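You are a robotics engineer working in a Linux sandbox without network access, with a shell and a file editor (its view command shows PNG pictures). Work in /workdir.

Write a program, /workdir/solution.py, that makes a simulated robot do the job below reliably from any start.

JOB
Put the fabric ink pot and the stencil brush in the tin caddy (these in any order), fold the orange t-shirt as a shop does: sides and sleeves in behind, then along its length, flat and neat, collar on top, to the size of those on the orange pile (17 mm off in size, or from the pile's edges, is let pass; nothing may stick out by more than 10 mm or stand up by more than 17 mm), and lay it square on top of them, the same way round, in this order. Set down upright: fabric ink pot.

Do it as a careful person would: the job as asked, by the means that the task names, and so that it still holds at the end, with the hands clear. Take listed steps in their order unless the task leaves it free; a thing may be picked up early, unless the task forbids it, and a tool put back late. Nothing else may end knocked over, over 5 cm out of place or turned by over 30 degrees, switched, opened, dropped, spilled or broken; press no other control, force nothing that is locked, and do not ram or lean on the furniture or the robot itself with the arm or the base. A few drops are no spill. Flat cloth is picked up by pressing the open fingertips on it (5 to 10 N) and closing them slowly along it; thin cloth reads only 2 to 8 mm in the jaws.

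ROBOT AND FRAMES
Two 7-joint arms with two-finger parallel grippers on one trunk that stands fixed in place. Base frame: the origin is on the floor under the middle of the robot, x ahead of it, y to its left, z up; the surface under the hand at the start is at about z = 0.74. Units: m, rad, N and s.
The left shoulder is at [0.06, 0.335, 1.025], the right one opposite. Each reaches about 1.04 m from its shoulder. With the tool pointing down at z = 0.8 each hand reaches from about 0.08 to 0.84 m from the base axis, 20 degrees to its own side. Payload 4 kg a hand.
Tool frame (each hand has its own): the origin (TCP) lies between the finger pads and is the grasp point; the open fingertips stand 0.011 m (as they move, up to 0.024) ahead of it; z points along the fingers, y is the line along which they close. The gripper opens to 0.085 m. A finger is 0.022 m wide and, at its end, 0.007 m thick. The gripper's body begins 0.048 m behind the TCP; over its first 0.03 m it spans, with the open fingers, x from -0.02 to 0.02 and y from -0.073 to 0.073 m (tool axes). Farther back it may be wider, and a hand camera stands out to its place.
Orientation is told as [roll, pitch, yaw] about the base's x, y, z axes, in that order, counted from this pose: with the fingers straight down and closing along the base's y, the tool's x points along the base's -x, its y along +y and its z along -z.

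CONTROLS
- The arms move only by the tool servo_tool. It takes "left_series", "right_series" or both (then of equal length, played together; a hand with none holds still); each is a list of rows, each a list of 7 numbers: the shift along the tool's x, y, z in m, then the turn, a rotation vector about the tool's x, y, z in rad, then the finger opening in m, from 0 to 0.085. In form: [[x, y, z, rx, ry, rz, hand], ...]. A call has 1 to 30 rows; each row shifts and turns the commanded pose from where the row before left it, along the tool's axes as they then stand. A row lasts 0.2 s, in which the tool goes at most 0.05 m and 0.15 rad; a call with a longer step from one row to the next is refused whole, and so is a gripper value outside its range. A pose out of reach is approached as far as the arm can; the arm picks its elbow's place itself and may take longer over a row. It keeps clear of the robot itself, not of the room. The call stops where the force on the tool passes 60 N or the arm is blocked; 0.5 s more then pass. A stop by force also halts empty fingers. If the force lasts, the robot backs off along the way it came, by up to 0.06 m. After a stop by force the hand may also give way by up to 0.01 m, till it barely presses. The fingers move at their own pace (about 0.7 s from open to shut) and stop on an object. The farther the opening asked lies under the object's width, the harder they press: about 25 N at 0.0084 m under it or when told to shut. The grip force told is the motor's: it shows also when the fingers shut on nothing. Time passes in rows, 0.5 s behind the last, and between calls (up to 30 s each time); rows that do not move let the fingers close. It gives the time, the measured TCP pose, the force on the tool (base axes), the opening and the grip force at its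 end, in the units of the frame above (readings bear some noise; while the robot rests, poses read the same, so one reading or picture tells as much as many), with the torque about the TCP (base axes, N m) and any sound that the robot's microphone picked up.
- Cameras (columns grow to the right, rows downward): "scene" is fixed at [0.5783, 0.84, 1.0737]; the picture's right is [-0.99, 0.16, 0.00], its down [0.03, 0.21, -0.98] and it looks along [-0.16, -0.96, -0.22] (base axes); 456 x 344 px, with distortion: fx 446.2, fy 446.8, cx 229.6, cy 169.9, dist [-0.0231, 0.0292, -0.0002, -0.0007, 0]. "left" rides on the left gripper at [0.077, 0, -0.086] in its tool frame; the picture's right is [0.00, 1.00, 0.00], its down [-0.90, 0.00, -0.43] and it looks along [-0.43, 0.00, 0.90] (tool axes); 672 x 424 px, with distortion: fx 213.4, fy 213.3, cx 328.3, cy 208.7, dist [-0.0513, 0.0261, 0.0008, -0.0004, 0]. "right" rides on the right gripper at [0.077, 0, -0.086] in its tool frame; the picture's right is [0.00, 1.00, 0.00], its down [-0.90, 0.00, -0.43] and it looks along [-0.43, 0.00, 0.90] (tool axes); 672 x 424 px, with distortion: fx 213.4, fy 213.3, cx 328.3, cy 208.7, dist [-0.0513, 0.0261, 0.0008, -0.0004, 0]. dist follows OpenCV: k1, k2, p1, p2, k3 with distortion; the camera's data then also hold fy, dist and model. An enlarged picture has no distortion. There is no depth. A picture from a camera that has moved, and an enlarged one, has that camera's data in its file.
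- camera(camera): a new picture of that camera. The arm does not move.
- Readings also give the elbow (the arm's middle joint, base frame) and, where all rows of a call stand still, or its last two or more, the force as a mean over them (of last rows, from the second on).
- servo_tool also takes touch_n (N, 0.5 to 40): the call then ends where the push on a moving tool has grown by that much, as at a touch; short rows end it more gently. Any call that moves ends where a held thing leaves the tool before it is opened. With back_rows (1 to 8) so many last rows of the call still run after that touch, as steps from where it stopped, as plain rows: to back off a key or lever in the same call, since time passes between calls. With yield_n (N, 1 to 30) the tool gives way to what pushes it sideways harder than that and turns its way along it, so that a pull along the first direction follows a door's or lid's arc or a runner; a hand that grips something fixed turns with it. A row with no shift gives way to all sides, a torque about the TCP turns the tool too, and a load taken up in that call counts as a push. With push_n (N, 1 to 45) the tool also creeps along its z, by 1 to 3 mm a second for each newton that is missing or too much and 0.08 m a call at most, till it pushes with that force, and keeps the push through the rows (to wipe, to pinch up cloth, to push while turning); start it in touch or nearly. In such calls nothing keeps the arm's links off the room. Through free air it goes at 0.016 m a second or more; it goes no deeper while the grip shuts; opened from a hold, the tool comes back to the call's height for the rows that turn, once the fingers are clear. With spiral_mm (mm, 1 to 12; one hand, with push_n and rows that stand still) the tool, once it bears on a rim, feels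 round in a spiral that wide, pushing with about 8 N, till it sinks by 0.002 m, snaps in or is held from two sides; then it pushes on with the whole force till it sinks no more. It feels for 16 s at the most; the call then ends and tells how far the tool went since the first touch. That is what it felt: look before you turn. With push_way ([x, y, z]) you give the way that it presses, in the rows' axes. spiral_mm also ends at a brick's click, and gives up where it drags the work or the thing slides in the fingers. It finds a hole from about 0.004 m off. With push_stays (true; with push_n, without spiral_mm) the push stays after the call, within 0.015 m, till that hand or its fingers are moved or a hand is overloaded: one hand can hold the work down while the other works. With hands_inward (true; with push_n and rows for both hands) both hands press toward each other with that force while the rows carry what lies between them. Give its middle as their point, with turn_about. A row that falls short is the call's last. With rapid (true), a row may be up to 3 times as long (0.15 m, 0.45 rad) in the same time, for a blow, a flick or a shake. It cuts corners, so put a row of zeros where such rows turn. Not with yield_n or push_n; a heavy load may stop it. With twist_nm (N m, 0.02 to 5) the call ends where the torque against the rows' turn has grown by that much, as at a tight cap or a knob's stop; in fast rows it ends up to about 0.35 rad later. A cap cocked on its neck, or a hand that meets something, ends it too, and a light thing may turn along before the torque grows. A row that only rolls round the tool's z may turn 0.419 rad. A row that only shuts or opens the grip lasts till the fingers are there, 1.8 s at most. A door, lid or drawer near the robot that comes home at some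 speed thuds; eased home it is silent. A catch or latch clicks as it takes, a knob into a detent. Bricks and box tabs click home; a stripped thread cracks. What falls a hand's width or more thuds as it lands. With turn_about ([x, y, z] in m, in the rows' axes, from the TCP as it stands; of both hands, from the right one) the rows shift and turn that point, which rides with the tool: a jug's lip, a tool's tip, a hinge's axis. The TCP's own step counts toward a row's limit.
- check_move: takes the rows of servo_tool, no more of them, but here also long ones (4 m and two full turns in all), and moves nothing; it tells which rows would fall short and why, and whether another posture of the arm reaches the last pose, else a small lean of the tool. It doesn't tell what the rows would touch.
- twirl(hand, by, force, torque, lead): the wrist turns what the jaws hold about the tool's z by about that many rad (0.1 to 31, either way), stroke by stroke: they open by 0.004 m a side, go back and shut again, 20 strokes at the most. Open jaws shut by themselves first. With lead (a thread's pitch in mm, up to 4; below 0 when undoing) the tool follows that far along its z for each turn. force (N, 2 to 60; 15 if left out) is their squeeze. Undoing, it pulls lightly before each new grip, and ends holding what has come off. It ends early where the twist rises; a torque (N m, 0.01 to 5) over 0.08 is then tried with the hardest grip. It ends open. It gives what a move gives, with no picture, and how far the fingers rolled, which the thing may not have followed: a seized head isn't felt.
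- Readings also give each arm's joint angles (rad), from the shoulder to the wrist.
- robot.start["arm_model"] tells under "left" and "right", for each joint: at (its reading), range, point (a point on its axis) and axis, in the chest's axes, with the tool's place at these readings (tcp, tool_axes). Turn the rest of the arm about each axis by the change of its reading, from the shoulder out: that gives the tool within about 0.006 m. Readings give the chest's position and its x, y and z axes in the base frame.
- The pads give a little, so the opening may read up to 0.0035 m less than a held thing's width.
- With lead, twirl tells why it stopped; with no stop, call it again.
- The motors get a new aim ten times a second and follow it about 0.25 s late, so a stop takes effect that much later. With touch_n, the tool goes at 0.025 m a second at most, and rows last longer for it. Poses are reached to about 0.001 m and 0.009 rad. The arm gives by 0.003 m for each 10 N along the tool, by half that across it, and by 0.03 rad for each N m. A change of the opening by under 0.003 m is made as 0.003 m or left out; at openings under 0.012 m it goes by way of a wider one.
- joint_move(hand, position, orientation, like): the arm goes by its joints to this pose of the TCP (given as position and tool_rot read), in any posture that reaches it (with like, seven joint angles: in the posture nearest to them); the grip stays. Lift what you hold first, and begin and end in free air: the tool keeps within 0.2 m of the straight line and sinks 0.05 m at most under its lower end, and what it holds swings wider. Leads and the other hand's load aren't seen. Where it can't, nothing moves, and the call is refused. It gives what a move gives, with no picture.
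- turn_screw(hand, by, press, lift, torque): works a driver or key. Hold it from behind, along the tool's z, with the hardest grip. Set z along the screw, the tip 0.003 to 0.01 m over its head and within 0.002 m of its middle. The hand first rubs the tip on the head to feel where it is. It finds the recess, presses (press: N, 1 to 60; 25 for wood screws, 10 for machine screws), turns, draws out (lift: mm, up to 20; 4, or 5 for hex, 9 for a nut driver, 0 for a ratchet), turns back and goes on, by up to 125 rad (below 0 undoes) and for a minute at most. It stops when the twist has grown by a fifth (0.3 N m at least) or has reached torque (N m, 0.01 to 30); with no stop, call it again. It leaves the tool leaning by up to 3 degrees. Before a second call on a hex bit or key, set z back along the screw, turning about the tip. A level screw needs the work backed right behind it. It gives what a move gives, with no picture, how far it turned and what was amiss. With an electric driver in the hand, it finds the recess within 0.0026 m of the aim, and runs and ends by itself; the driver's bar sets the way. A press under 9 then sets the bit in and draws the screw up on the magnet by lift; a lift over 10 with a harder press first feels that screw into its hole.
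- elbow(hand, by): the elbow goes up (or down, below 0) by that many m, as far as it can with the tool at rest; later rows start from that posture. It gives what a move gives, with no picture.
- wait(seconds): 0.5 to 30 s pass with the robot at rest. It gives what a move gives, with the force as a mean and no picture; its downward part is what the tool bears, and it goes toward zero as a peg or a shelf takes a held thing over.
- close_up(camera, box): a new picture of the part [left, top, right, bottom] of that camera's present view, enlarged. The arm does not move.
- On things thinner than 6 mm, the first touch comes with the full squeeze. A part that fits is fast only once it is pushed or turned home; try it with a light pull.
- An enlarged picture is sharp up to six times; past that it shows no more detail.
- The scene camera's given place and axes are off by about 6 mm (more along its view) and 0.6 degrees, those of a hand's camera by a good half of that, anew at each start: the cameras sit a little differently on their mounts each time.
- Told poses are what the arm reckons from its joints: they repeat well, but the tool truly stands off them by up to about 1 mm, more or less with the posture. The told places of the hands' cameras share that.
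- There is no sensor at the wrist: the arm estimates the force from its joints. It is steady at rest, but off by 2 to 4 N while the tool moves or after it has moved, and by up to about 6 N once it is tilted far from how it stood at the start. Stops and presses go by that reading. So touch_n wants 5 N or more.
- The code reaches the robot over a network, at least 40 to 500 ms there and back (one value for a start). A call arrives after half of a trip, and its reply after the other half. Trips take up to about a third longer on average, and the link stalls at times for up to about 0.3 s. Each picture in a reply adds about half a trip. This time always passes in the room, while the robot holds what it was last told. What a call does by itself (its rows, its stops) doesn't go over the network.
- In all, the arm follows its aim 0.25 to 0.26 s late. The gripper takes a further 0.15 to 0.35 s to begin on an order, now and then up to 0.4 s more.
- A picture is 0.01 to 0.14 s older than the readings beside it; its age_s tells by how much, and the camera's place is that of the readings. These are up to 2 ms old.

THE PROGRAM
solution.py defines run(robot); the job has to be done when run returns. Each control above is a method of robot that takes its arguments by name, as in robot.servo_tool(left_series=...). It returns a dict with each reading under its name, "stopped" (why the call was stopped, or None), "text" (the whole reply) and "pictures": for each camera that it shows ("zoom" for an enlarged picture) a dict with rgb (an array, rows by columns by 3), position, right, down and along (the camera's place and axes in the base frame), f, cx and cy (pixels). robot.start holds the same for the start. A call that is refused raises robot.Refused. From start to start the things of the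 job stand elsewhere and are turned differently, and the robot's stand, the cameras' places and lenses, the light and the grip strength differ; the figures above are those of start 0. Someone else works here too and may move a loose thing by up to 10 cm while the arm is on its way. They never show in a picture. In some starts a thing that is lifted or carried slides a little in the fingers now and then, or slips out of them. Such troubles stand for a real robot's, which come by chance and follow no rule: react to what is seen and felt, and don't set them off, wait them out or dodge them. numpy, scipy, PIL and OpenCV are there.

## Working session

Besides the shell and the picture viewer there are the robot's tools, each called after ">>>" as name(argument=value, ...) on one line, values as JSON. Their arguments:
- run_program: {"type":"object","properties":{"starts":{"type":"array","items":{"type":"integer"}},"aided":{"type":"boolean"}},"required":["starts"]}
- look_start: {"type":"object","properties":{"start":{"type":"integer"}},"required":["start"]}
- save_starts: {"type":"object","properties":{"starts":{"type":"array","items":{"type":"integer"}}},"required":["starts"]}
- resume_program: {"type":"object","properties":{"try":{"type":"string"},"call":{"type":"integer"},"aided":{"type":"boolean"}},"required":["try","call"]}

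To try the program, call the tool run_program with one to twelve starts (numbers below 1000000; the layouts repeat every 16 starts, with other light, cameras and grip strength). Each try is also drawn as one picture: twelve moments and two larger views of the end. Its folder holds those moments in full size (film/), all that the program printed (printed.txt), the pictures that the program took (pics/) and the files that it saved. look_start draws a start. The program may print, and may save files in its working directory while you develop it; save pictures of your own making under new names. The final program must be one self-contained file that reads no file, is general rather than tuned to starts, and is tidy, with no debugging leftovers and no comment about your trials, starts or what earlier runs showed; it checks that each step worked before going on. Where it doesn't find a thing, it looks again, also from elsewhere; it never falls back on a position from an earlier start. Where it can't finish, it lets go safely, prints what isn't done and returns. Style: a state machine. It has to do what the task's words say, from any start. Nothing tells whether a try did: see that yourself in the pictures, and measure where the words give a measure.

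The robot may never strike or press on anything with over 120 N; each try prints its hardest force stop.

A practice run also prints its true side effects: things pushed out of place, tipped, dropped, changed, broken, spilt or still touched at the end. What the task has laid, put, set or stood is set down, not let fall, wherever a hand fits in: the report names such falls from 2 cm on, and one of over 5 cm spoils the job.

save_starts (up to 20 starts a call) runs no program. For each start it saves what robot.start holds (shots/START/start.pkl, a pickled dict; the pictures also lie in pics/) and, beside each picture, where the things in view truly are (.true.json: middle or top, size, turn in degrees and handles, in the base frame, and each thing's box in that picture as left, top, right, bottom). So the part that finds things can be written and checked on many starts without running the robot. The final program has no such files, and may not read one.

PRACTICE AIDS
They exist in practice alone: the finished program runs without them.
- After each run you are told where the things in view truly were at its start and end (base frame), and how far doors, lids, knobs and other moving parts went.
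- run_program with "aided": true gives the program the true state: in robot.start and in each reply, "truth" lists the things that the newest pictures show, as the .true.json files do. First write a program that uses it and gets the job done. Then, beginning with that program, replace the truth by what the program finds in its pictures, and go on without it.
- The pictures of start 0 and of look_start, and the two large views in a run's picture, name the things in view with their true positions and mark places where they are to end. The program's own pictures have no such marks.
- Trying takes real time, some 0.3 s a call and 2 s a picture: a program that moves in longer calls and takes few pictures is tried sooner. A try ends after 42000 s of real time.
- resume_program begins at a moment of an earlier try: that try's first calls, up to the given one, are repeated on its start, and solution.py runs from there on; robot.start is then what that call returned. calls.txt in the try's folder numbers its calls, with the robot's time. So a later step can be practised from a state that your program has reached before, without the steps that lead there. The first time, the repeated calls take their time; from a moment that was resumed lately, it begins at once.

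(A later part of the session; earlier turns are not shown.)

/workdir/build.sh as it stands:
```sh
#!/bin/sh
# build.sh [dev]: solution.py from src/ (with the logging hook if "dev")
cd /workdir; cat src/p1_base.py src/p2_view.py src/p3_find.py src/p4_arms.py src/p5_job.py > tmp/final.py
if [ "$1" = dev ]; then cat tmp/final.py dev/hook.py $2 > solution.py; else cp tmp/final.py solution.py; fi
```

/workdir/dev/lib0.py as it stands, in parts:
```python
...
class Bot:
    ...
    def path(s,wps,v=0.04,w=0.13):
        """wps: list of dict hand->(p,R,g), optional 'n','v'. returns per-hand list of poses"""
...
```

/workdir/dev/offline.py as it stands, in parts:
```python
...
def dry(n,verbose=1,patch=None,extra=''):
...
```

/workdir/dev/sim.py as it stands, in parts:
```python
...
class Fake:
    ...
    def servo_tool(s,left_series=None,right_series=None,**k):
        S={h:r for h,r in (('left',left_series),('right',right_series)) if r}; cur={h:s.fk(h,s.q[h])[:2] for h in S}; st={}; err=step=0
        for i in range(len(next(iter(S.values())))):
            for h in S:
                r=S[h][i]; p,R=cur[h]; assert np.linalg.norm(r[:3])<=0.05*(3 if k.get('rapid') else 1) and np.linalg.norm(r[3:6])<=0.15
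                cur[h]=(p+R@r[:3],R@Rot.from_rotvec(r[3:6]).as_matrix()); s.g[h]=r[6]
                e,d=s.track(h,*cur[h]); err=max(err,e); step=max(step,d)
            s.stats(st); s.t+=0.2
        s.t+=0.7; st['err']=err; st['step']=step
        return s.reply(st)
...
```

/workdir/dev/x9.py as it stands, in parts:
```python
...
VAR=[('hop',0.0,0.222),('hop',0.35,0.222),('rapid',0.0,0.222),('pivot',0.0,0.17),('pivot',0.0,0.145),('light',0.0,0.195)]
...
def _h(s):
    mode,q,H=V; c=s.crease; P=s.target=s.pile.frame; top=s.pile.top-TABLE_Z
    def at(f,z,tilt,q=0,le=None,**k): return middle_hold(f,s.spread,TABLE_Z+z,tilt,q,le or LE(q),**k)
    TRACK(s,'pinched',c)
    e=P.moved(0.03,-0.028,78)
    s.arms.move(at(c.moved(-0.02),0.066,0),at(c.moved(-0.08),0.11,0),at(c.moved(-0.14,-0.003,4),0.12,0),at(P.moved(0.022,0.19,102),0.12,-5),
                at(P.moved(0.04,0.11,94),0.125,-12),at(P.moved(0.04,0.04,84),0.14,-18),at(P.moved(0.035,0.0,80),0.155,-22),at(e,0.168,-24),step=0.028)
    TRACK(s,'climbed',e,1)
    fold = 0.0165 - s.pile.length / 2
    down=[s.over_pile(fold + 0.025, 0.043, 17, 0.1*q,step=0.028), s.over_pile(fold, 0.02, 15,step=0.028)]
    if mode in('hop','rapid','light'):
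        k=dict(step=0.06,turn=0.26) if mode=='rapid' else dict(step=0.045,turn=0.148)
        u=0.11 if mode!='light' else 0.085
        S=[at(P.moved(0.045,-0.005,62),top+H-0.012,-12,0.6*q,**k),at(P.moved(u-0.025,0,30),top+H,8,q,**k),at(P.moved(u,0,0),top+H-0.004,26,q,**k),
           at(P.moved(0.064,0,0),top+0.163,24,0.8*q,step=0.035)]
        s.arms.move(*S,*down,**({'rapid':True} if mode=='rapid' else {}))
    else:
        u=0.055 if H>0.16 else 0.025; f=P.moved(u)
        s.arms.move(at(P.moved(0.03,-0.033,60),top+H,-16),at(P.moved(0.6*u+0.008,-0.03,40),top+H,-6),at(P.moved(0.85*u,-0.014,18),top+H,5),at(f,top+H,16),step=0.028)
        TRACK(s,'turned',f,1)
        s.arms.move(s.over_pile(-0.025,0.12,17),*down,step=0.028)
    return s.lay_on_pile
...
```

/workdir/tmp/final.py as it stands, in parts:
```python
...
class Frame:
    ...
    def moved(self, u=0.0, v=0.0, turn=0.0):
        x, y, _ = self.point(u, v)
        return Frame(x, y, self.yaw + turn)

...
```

```bash
cd /workdir && cat dev/tab.py dev/mem.py dev/ev.py dev/trk.py
```

```text
# tab.py RUN: packets' corners against the pile's box, in mm
import sys,glob,re,ast,numpy as np; sys.path.insert(0,'/workdir/dev')
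from ev import pile
for d in sorted(glob.glob(f'runs/{sys.argv[1]}_start*'),key=lambda s:int(s.split('start')[1])):
    s=int(d.split('start')[1]); px,py,yaw=pile(s); L=open(d+'/log.txt').read()
    g=lambda p:(re.findall(p,L) or [''])[-1]
    print(s,g(r'VAR \d+ (.*)'),'strip',g(r'measure_strip \S+ (\S+)'),'pinch',[tuple(round(float(v)*1e3,1) for v in x) for x in re.findall(r'PINCH \w+ (\S+) (\S+)',L)])
    a=np.radians(yaw); R=np.array([[np.cos(a),-np.sin(a)],[np.sin(a),np.cos(a)]])
    for tag,t in re.findall(r'TRUTH (lay\d|inspect\w*) (.*)',L):
        t=ast.literal_eval(t); c=(np.array(t['corners'])[:,:2]-[px,py])@R*1e3; n=(np.array(t['neck'][:2])-[px,py])@R*1e3
        k=lambda su,sv:c[np.argmax(c@[su,sv])]
        print('    %-8s far L %4.0f R %4.0f | near L %4.0f R %4.0f u %4.0f %4.0f| neck %4.0f %4.0f | top %.3f'%(tag,k(1,1)[1]-94.5,k(1,-1)[1]+94.5,k(-1,1)[1]-94.5,k(-1,-1)[1]+94.5,k(-1,1)[0]+114.5,k(-1,-1)[0]+114.5,n[0]-114.5,n[1],t['top_z']))
import sys,glob,re,ast,numpy as np; sys.path.insert(0,'/workdir/dev')
from ev import pile
def loc(p,x,y,a):
    a=np.radians(a); return (np.array(p)[...,:2]-[x,y])@np.array([[np.cos(a),-np.sin(a)],[np.sin(a),np.cos(a)]])*1e3
rows=[]
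for run in sys.argv[1:]:
  for d in sorted(glob.glob(f'runs/{run}_start*'),key=lambda s:int(s.split('start')[1])):
    s=int(d.split('start')[1]); px,py,yaw=pile(s); L=open(d+'/log.txt').read()
    T={k:ast.literal_eval(t) for k,t in re.findall(r'TRUTH (\w+) (.*)',L)}
    st=re.findall(r'measure_strip \((\S+),(\S+),(\S+)\) (\S+)x(\S+)',L)
    if not st or 'inspect' not in T or 'pinch_middle' not in T: continue
    x,y,a,l,w=map(float,st[-1])
    def m(t,x,y,a):
        c=loc(t['corners'],x,y,a); k=lambda su,sv:c[np.argmax(c@[su,sv])][1]; n=loc(t['neck'],x,y,a)[1]; o=loc(t['own_corners'],x,y,a)[:,1]
        return [n,k(1,1)-n,k(1,-1)-n,o[3]-n,o[2]-n]
    A=m(T['pinch_middle'],x,y,a); B=m(T['inspect'],px,py,yaw)
    p=re.findall(r'TRACK pinched \[\[.*?\]\] \[\[\S+, (\S+),',L); pn=float(p[0]) if p else loc(T['pinched']['neck'],x,y,a)[1] if 'pinched' in T else np.nan
    print(run,'%2d'%s,'strip neck %4.0f L %4.0f R %4.0f tipL %4.0f tipR %4.0f'%tuple(A),'| pinched neck %4.0f'%pn,'| final neck %4.0f L %4.0f R %4.0f tipL %4.0f tipR %4.0f'%tuple(B),re.findall(r'PINCH pinch_middle (\S+ \S+)',L)[0],L.count("{'push_n': 8}"),(re.findall(r'VAR \d+ (.*)',L) or [''])[0])
# ev.py RUN [extra zooms] [starts...] -> tmp/m.png: last right picture from above with the true pile box, and the last zooms
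import sys,glob,cv2,numpy as np; sys.path.insert(0,'/workdir/dev')
from util import *
def pile(s):
    s%=16
    return {5:(0.536,-0.41,1),10:(0.536,-0.41,1),13:(0.586,-0.36,1),8:(0.530,-0.359,0)}.get(s,(0.536,-0.36,1))
def tile(d,extra=0):
    s=int(d.split('start')[1]); px,py,yaw=pile(s)
    f=sorted(glob.glob(d+'/pics/*_right.png'))[-1]; p=loadpic(f)
    im=np.ascontiguousarray(ortho(p,0.80,px-0.15,px+0.1495,py-0.15,py+0.1495,0.001))[:300,:300].copy()
    a=np.radians(yaw); R=np.array([[np.cos(a),-np.sin(a)],[np.sin(a),np.cos(a)]])
    q=np.array([[1,1],[1,-1],[-1,-1],[-1,1]])*[0.1145,0.0945]@R.T
    cv2.polylines(im,[np.round(150-q[:,::-1]*1000).astype(np.int32)],True,(0,255,0),1)
    cv2.putText(im,d.split('/')[-1],(2,12),0,0.45,(0,0,255),1); out=[im]
    for z in sorted(glob.glob(d+'/pics/*_zoom.png'))[::-1][:1+extra]:
        a=cv2.imread(z)[:,:,::-1]; k=min(360/a.shape[1],300/a.shape[0]); a=cv2.resize(a,None,fx=k,fy=k,interpolation=cv2.INTER_AREA)
        out.append(np.pad(a,((0,300-a.shape[0]),(0,360-a.shape[1]),(0,0))))
    o=np.hstack(out); return np.pad(o,((0,0),(0,300+360*(1+extra)-o.shape[1]),(0,0)))
if __name__=='__main__':
    ex=int(sys.argv[2]) if len(sys.argv)>2 else 0; n=3 if ex==0 else 2
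    D=sorted(glob.glob(f'runs/{sys.argv[1]}_start*'),key=lambda s:int(s.split('start')[1]))
    if sys.argv[3:]: D=[d for d in D if d.split('start')[1] in sys.argv[3:]]
    T=[tile(d,ex) for d in D]
    T+=[np.zeros_like(T[0])]*(-len(T)%n)
    save('tmp/m.png',np.vstack([np.hstack(T[i:i+n]) for i in range(0,len(T),n)]))
import sys,glob,re,ast,numpy as np
D=sorted(glob.glob(f'runs/{sys.argv[1]}_start*'),key=lambda d:(re.findall(r'VAR \d+ (.*)',open(d+'/log.txt').read()) or [''])[0])
for d in D:
    L=open(d+'/log.txt').read(); R=re.findall(r'TRACK (\S+) (\[\[.*?\]\]) (\[\[.*?\]\]) (\[\[.*?\]\])',L)
    print(d[-8:],re.findall(r'VAR \d+ (.*)',L),re.findall(r'measure_strip \S+ (\S+)',L),re.findall(r'PINCH pinch_middle (\S+) (\S+)',L),L.count("{'push_n': 8}"))
    if not R: continue
    if d==D[0]: print('        ',' '.join('%7s'%r[0][:7] for r in R))
    O=np.array([ast.literal_eval(r[1]) for r in R]); N=np.array([ast.literal_eval(r[2]) for r in R])
    for n,a in (('slvR v',O[:,2,1]),('slvL v',O[:,3,1]),('hemL v',O[:,0,1]),('hemR v',O[:,1,1]),('neck v',N[:,0,1])): print('  ',n,' '.join('%7d'%x for x in a))
```

```bash
cd /workdir && sed -i 's/and np.linalg.norm(r\[3:6\])<=0.15$/and np.linalg.norm(r[3:6])<=0.15*(3 if k.get("rapid") else 1)/' dev/sim.py && grep -n "assert" dev/sim.py && ./build.sh && python3 - <<'E'
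import sys; sys.path.insert(0,'dev')
import offline
src=open('dev/x9.py').read().split('#RUN')[0]
for i in (2,3,4,5):
    print('=====',i)
    for n in (0,5,13):
        import io,contextlib
        b=io.StringIO()
        with contextlib.redirect_stdout(b): offline.dry(n,1,extra='\n'+src+f'\nV=VAR[{i}]\n')
        for l in b.getvalue().split('\n'):
            if 'hang' in l or 'TROUBLE' in l or 'layout' in l or 'lay_on' in l: print(l[:200])
E
```

```text
54:                r=S[h][i]; p,R=cur[h]; assert np.linalg.norm(r[:3])<=0.05*(3 if k.get('rapid') else 1) and np.linalg.norm(r[3:6])<=0.15*(3 if k.get("rapid") else 1)
===== 2
  hang_over_pile t=209 arm=0.155 | l [ 0.8  1.1 -0.9  1.1  1.6  0.9 -1.9] r [ 0.   0.7 -0.2  1.4  0.6  1.1 -0.6]
  hang_over_pile t=214 wall=-0.505 rq6=0.122 step=0.327 | l [ 0.3  1.2 -1.1  1.6  1.9  0.5 -0.6] r [ 0.1  0.4  0.3  2.3  0.5  0.1 -1.9]
layout 0 t=226 ['r90/15', 'r51/15']
  hang_over_pile t=208 arm=0.137 | l [ 0.9  1.2 -0.9  0.8  1.6  1.  -1.8] r [-0.1  0.7 -0.2  1.4  0.6  1.1 -0.6]
  hang_over_pile t=213 arm=0.157 wall=-0.505 rq6=0.107 step=0.324 | l [ 0.4  1.3 -1.1  1.4  1.8  0.5 -0.5] r [-0.1  0.5  0.2  2.3  0.4  0.1 -1.7]
layout 5 t=226 ['r90/15', 'r47/15']
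  hang_over_pile t=240 arm=0.160 | l [ 0.7  1.1 -0.9  1.   1.6  0.9 -1.8] r [ 0.1  0.8 -0.1  1.2  0.6  1.2 -0.5]
  hang_over_pile t=245 wall=-0.505 step=0.338 | l [ 0.3  1.3 -1.1  1.5  1.7  0.5 -0.3] r [ 0.1  0.5  0.2  2.2  0.4  0.2 -1.8]
layout 13 t=257 ['r90/15', 'l-17/15', 'r-25/15']
===== 3
  hang_over_pile t=209 arm=0.155 | l [ 0.8  1.1 -0.9  1.1  1.6  0.9 -1.9] r [ 0.   0.7 -0.2  1.4  0.6  1.1 -0.6]
  hang_over_pile t=212 wall=-0.517 | l [ 0.3  1.2 -1.4  1.   1.3  0.9  0.4] r [-0.   0.4  0.   1.7  0.2  0.8 -1.7]
  hang_over_pile t=215 wall=-0.497 rq6=0.123 | l [ 0.3  1.3 -1.2  1.6  1.9  0.5 -0.6] r [ 0.1  0.4  0.3  2.3  0.5  0.1 -1.9]
layout 0 t=228 ['r90/15', 'r51/15']
  hang_over_pile t=208 arm=0.137 | l [ 0.9  1.2 -0.9  0.8  1.6  1.  -1.8] r [-0.1  0.7 -0.2  1.4  0.6  1.1 -0.6]
  hang_over_pile t=212 arm=0.155 wall=-0.517 | l [ 0.5  1.3 -1.4  0.8  1.2  0.9  0.4] r [-0.2  0.4  0.   1.6  0.2  0.8 -1.5]
  hang_over_pile t=215 wall=-0.497 rq6=0.108 | l [ 0.4  1.3 -1.1  1.4  1.8  0.5 -0.5] r [-0.1  0.5  0.2  2.3  0.4  0.1 -1.7]
layout 5 t=227 ['r90/15', 'r47/15']
  hang_over_pile t=240 arm=0.160 | l [ 0.7  1.1 -0.9  1.   1.6  0.9 -1.8] r [ 0.1  0.8 -0.1  1.2  0.6  1.2 -0.5]
  hang_over_pile t=243 wall=-0.517 | l [ 0.4  1.3 -1.5  0.8  1.2  1.   0.6] r [-0.   0.5  0.1  1.5  0.2  0.9 -1.6]
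  hang_over_pile t=247 wall=-0.497 | l [ 0.3  1.3 -1.1  1.5  1.7  0.5 -0.3] r [ 0.1  0.5  0.2  2.2  0.4  0.2 -1.8]
layout 13 t=259 ['r90/15', 'l-17/15', 'r-25/15']
===== 4
  hang_over_pile t=209 arm=0.155 | l [ 0.8  1.1 -0.9  1.1  1.6  0.9 -1.9] r [ 0.   0.7 -0.2  1.4  0.6  1.1 -0.6]
  hang_over_pile t=212 wall=-0.517 | l [ 0.3  1.2 -1.4  1.2  1.3  0.8  0.2] r [-0.   0.4  0.1  1.8  0.3  0.7 -1.7]
  hang_over_pile t=215 wall=-0.497 rq6=0.122 | l [ 0.3  1.3 -1.1  1.6  1.9  0.5 -0.6] r [ 0.1  0.4  0.3  2.3  0.5  0.1 -1.9]
layout 0 t=228 ['r90/15', 'r51/15']
  hang_over_pile t=208 arm=0.137 | l [ 0.9  1.2 -0.9  0.8  1.6  1.  -1.8] r [-0.1  0.7 -0.2  1.4  0.6  1.1 -0.6]
  hang_over_pile t=212 arm=0.157 wall=-0.517 | l [ 0.4  1.3 -1.4  1.   1.3  0.9  0.3] r [-0.2  0.4  0.   1.8  0.2  0.7 -1.6]
  hang_over_pile t=215 wall=-0.497 rq6=0.107 | l [ 0.4  1.3 -1.1  1.4  1.8  0.5 -0.5] r [-0.1  0.5  0.2  2.3  0.4  0.1 -1.7]
layout 5 t=227 ['r90/15', 'r47/15']
  hang_over_pile t=240 arm=0.160 | l [ 0.7  1.1 -0.9  1.   1.6  0.9 -1.8] r [ 0.1  0.8 -0.1  1.2  0.6  1.2 -0.5]
  hang_over_pile t=243 wall=-0.517 | l [ 0.3  1.3 -1.4  1.   1.3  0.9  0.4] r [-0.   0.5  0.1  1.6  0.2  0.8 -1.7]
  hang_over_pile t=246 wall=-0.497 | l [ 0.3  1.3 -1.2  1.5  1.7  0.5 -0.3] r [ 0.1  0.5  0.2  2.2  0.4  0.2 -1.8]
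layout 13 t=259 ['r90/15', 'l-17/15', 'r-25/15']
===== 5
  hang_over_pile t=209 arm=0.155 | l [ 0.8  1.1 -0.9  1.1  1.6  0.9 -1.9] r [ 0.   0.7 -0.2  1.4  0.6  1.1 -0.6]
  hang_over_pile t=214 wall=-0.505 rq6=0.122 | l [ 0.3  1.2 -1.1  1.6  1.9  0.5 -0.6] r [ 0.1  0.4  0.3  2.3  0.5  0.1 -1.9]
layout 0 t=227 ['r90/15', 'r51/15']
  hang_over_pile t=208 arm=0.137 | l [ 0.9  1.2 -0.9  0.8  1.6  1.  -1.8] r [-0.1  0.7 -0.2  1.4  0.6  1.1 -0.6]
  hang_over_pile t=214 arm=0.154 wall=-0.505 rq6=0.107 | l [ 0.4  1.3 -1.1  1.4  1.8  0.5 -0.5] r [-0.1  0.5  0.2  2.3  0.4  0.1 -1.7]
layout 5 t=226 ['r90/15', 'r47/15']
  hang_over_pile t=240 arm=0.160 | l [ 0.7  1.1 -0.9  1.   1.6  0.9 -1.8] r [ 0.1  0.8 -0.1  1.2  0.6  1.2 -0.5]
  hang_over_pile t=245 wall=-0.505 | l [ 0.3  1.3 -1.1  1.5  1.7  0.5 -0.3] r [ 0.1  0.5  0.2  2.2  0.3  0.2 -1.8]
layout 13 t=258 ['r90/15', 'l-17/15', 'r-25/15']
```

```bash
cd /workdir && python3 - <<'E'
s=open('dev/x9.py').read()
s=s.replace("at(P.moved(0.045,-0.005,62),top+H-0.012,-12,0.6*q,**k),at(P.moved(u-0.025,0,30),top+H,8,q,**k)","at(P.moved(0.045,0.002,62),top+H-0.012,-10,0.6*q,**k),at(P.moved(u-0.025,0.008,30),top+H,10,q,**k)")
s=s.replace("at(P.moved(0.03,-0.033,60),top+H,-16),at(P.moved(0.6*u+0.008,-0.03,40),top+H,-6),at(P.moved(0.85*u,-0.014,18),top+H,5)","at(P.moved(0.03,-0.026,60),top+H,-10),at(P.moved(0.6*u+0.008,-0.022,40),top+H,2),at(P.moved(0.85*u,-0.01,18),top+H,9)")
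s=s.replace("e=P.moved(0.03,-0.028,78)","e=P.moved(0.03,-0.024,78)").replace("at(e,0.168,-24)","at(e,0.168,-21)").replace("0.155,-22)","0.155,-20)")
open('dev/x9.py','w').write(s)
import sys; sys.path.insert(0,'dev')
import offline
src=open('dev/x9.py').read().split('#RUN')[0]
for i in (0,3,4,5):
    print('=====',i)
    for n in (0,):
        import io,contextlib
        b=io.StringIO()
        with contextlib.redirect_stdout(b): offline.dry(n,1,extra='\n'+src+f'\nV=VAR[{i}]\n')
        for l in b.getvalue().split('\n'):
            if 'hang' in l or 'TROUBLE' in l or 'layout' in l or 'lay_on' in l: print(l[:200])
E
```

```text
===== 0
  hang_over_pile t=209 arm=0.155 | l [ 0.8  1.1 -0.9  1.1  1.6  1.  -1.8] r [ 0.   0.7 -0.2  1.4  0.6  1.1 -0.6]
  hang_over_pile t=215 wall=-0.501 rq6=0.122 | l [ 0.3  1.2 -1.1  1.6  1.9  0.5 -0.6] r [ 0.1  0.4  0.3  2.3  0.5  0.1 -1.9]
layout 0 t=227 ['r90/15', 'r51/15']
===== 3
  hang_over_pile t=209 arm=0.155 | l [ 0.8  1.1 -0.9  1.1  1.6  1.  -1.8] r [ 0.   0.7 -0.2  1.4  0.6  1.1 -0.6]
  hang_over_pile t=213 wall=-0.515 | l [ 0.3  1.2 -1.4  1.   1.2  0.9  0.4] r [-0.   0.4  0.   1.7  0.2  0.8 -1.7]
  hang_over_pile t=216 wall=-0.497 rq6=0.123 | l [ 0.3  1.2 -1.1  1.6  1.9  0.5 -0.6] r [ 0.1  0.4  0.3  2.3  0.5  0.1 -1.9]
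layout 0 t=228 ['r90/15', 'r51/15']
===== 4
  hang_over_pile t=209 arm=0.155 | l [ 0.8  1.1 -0.9  1.1  1.6  1.  -1.8] r [ 0.   0.7 -0.2  1.4  0.6  1.1 -0.6]
  hang_over_pile t=213 wall=-0.515 | l [ 0.3  1.2 -1.4  1.2  1.3  0.8  0.2] r [-0.   0.4  0.1  1.8  0.3  0.7 -1.7]
  hang_over_pile t=215 wall=-0.497 rq6=0.122 | l [ 0.3  1.2 -1.1  1.6  1.9  0.5 -0.6] r [ 0.1  0.4  0.3  2.3  0.5  0.1 -1.9]
layout 0 t=228 ['r90/15', 'r51/15']
===== 5
  hang_over_pile t=209 arm=0.155 | l [ 0.8  1.1 -0.9  1.1  1.6  1.  -1.8] r [ 0.   0.7 -0.2  1.4  0.6  1.1 -0.6]
  hang_over_pile t=214 wall=-0.501 rq6=0.122 | l [ 0.3  1.2 -1.1  1.6  1.9  0.5 -0.6] r [ 0.1  0.4  0.3  2.3  0.5  0.1 -1.9]
layout 0 t=226 ['r90/15', 'r51/15']
```

```bash
cd /workdir && python3 - <<'E'
s=open('dev/x9.py').read()
s=s.replace("at(P.moved(0.03,-0.026,60),top+H,-10),at(P.moved(0.6*u+0.008,-0.022,40),top+H,2),at(P.moved(0.85*u,-0.01,18),top+H,9)","at(P.moved(0.03,-0.026,60),top+H,-10,0,(43,15)),at(P.moved(0.6*u+0.008,-0.02,40),top+H,2,0,(46,19)),at(P.moved(0.85*u,-0.01,18),top+H,9,0,(46,19))")
open('dev/x9.py','w').write(s)
import sys; sys.path.insert(0,'dev')
import offline
src=open('dev/x9.py').read().split('#RUN')[0]
for i in (3,4):
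    print('=====',i)
    for n in (0,5):
        import io,contextlib
        b=io.StringIO()
        with contextlib.redirect_stdout(b): offline.dry(n,1,extra='\n'+src+f'\nV=VAR[{i}]\n')
        for l in b.getvalue().split('\n'):
            if 'hang' in l or 'TROUBLE' in l or 'layout' in l or 'lay_on' in l: print(l[:200])
E
./build.sh dev dev/x9.py; python3 -c "import ast;ast.parse(open('/workdir/solution.py').read())"; ls tmp/tickets | grep x9
```

```text
===== 3
  hang_over_pile t=209 arm=0.155 | l [ 0.8  1.1 -0.9  1.1  1.6  1.  -1.8] r [ 0.   0.7 -0.2  1.4  0.6  1.1 -0.6]
  hang_over_pile t=213 wall=-0.501 | l [ 0.3  1.2 -1.4  1.   1.2  0.9  0.4] r [-0.   0.4  0.   1.7  0.2  0.8 -1.7]
  hang_over_pile t=216 wall=-0.497 rq6=0.123 | l [ 0.3  1.2 -1.1  1.6  1.9  0.5 -0.6] r [ 0.1  0.4  0.3  2.3  0.5  0.1 -2. ]
layout 0 t=228 ['r90/15', 'r51/15']
  hang_over_pile t=208 arm=0.137 | l [ 0.9  1.2 -0.9  0.8  1.5  1.  -1.7] r [-0.1  0.7 -0.2  1.4  0.6  1.  -0.5]
  hang_over_pile t=212 arm=0.153 wall=-0.501 | l [ 0.5  1.3 -1.4  0.8  1.2  0.9  0.4] r [-0.2  0.4  0.   1.6  0.2  0.8 -1.5]
  hang_over_pile t=215 wall=-0.497 rq6=0.108 | l [ 0.4  1.2 -1.1  1.4  1.8  0.5 -0.5] r [-0.1  0.5  0.2  2.3  0.4  0.1 -1.7]
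layout 5 t=228 ['r90/15', 'r47/15']
===== 4
  hang_over_pile t=209 arm=0.155 | l [ 0.8  1.1 -0.9  1.1  1.6  1.  -1.8] r [ 0.   0.7 -0.2  1.4  0.6  1.1 -0.6]
  hang_over_pile t=213 wall=-0.501 | l [ 0.3  1.2 -1.3  1.2  1.3  0.8  0.2] r [-0.   0.4  0.1  1.8  0.3  0.7 -1.7]
  hang_over_pile t=215 wall=-0.497 rq6=0.123 | l [ 0.3  1.2 -1.1  1.6  1.9  0.5 -0.6] r [ 0.1  0.4  0.3  2.3  0.5  0.1 -1.9]
layout 0 t=228 ['r90/15', 'r51/15']
  hang_over_pile t=208 arm=0.137 | l [ 0.9  1.2 -0.9  0.8  1.5  1.  -1.7] r [-0.1  0.7 -0.2  1.4  0.6  1.  -0.5]
  hang_over_pile t=212 arm=0.155 wall=-0.501 | l [ 0.4  1.2 -1.3  1.   1.3  0.8  0.3] r [-0.2  0.4  0.   1.8  0.2  0.7 -1.6]
  hang_over_pile t=215 wall=-0.497 rq6=0.108 | l [ 0.4  1.2 -1.   1.4  1.8  0.5 -0.5] r [-0.1  0.5  0.2  2.3  0.4  0.1 -1.7]
layout 5 t=227 ['r90/15', 'r47/15']
```

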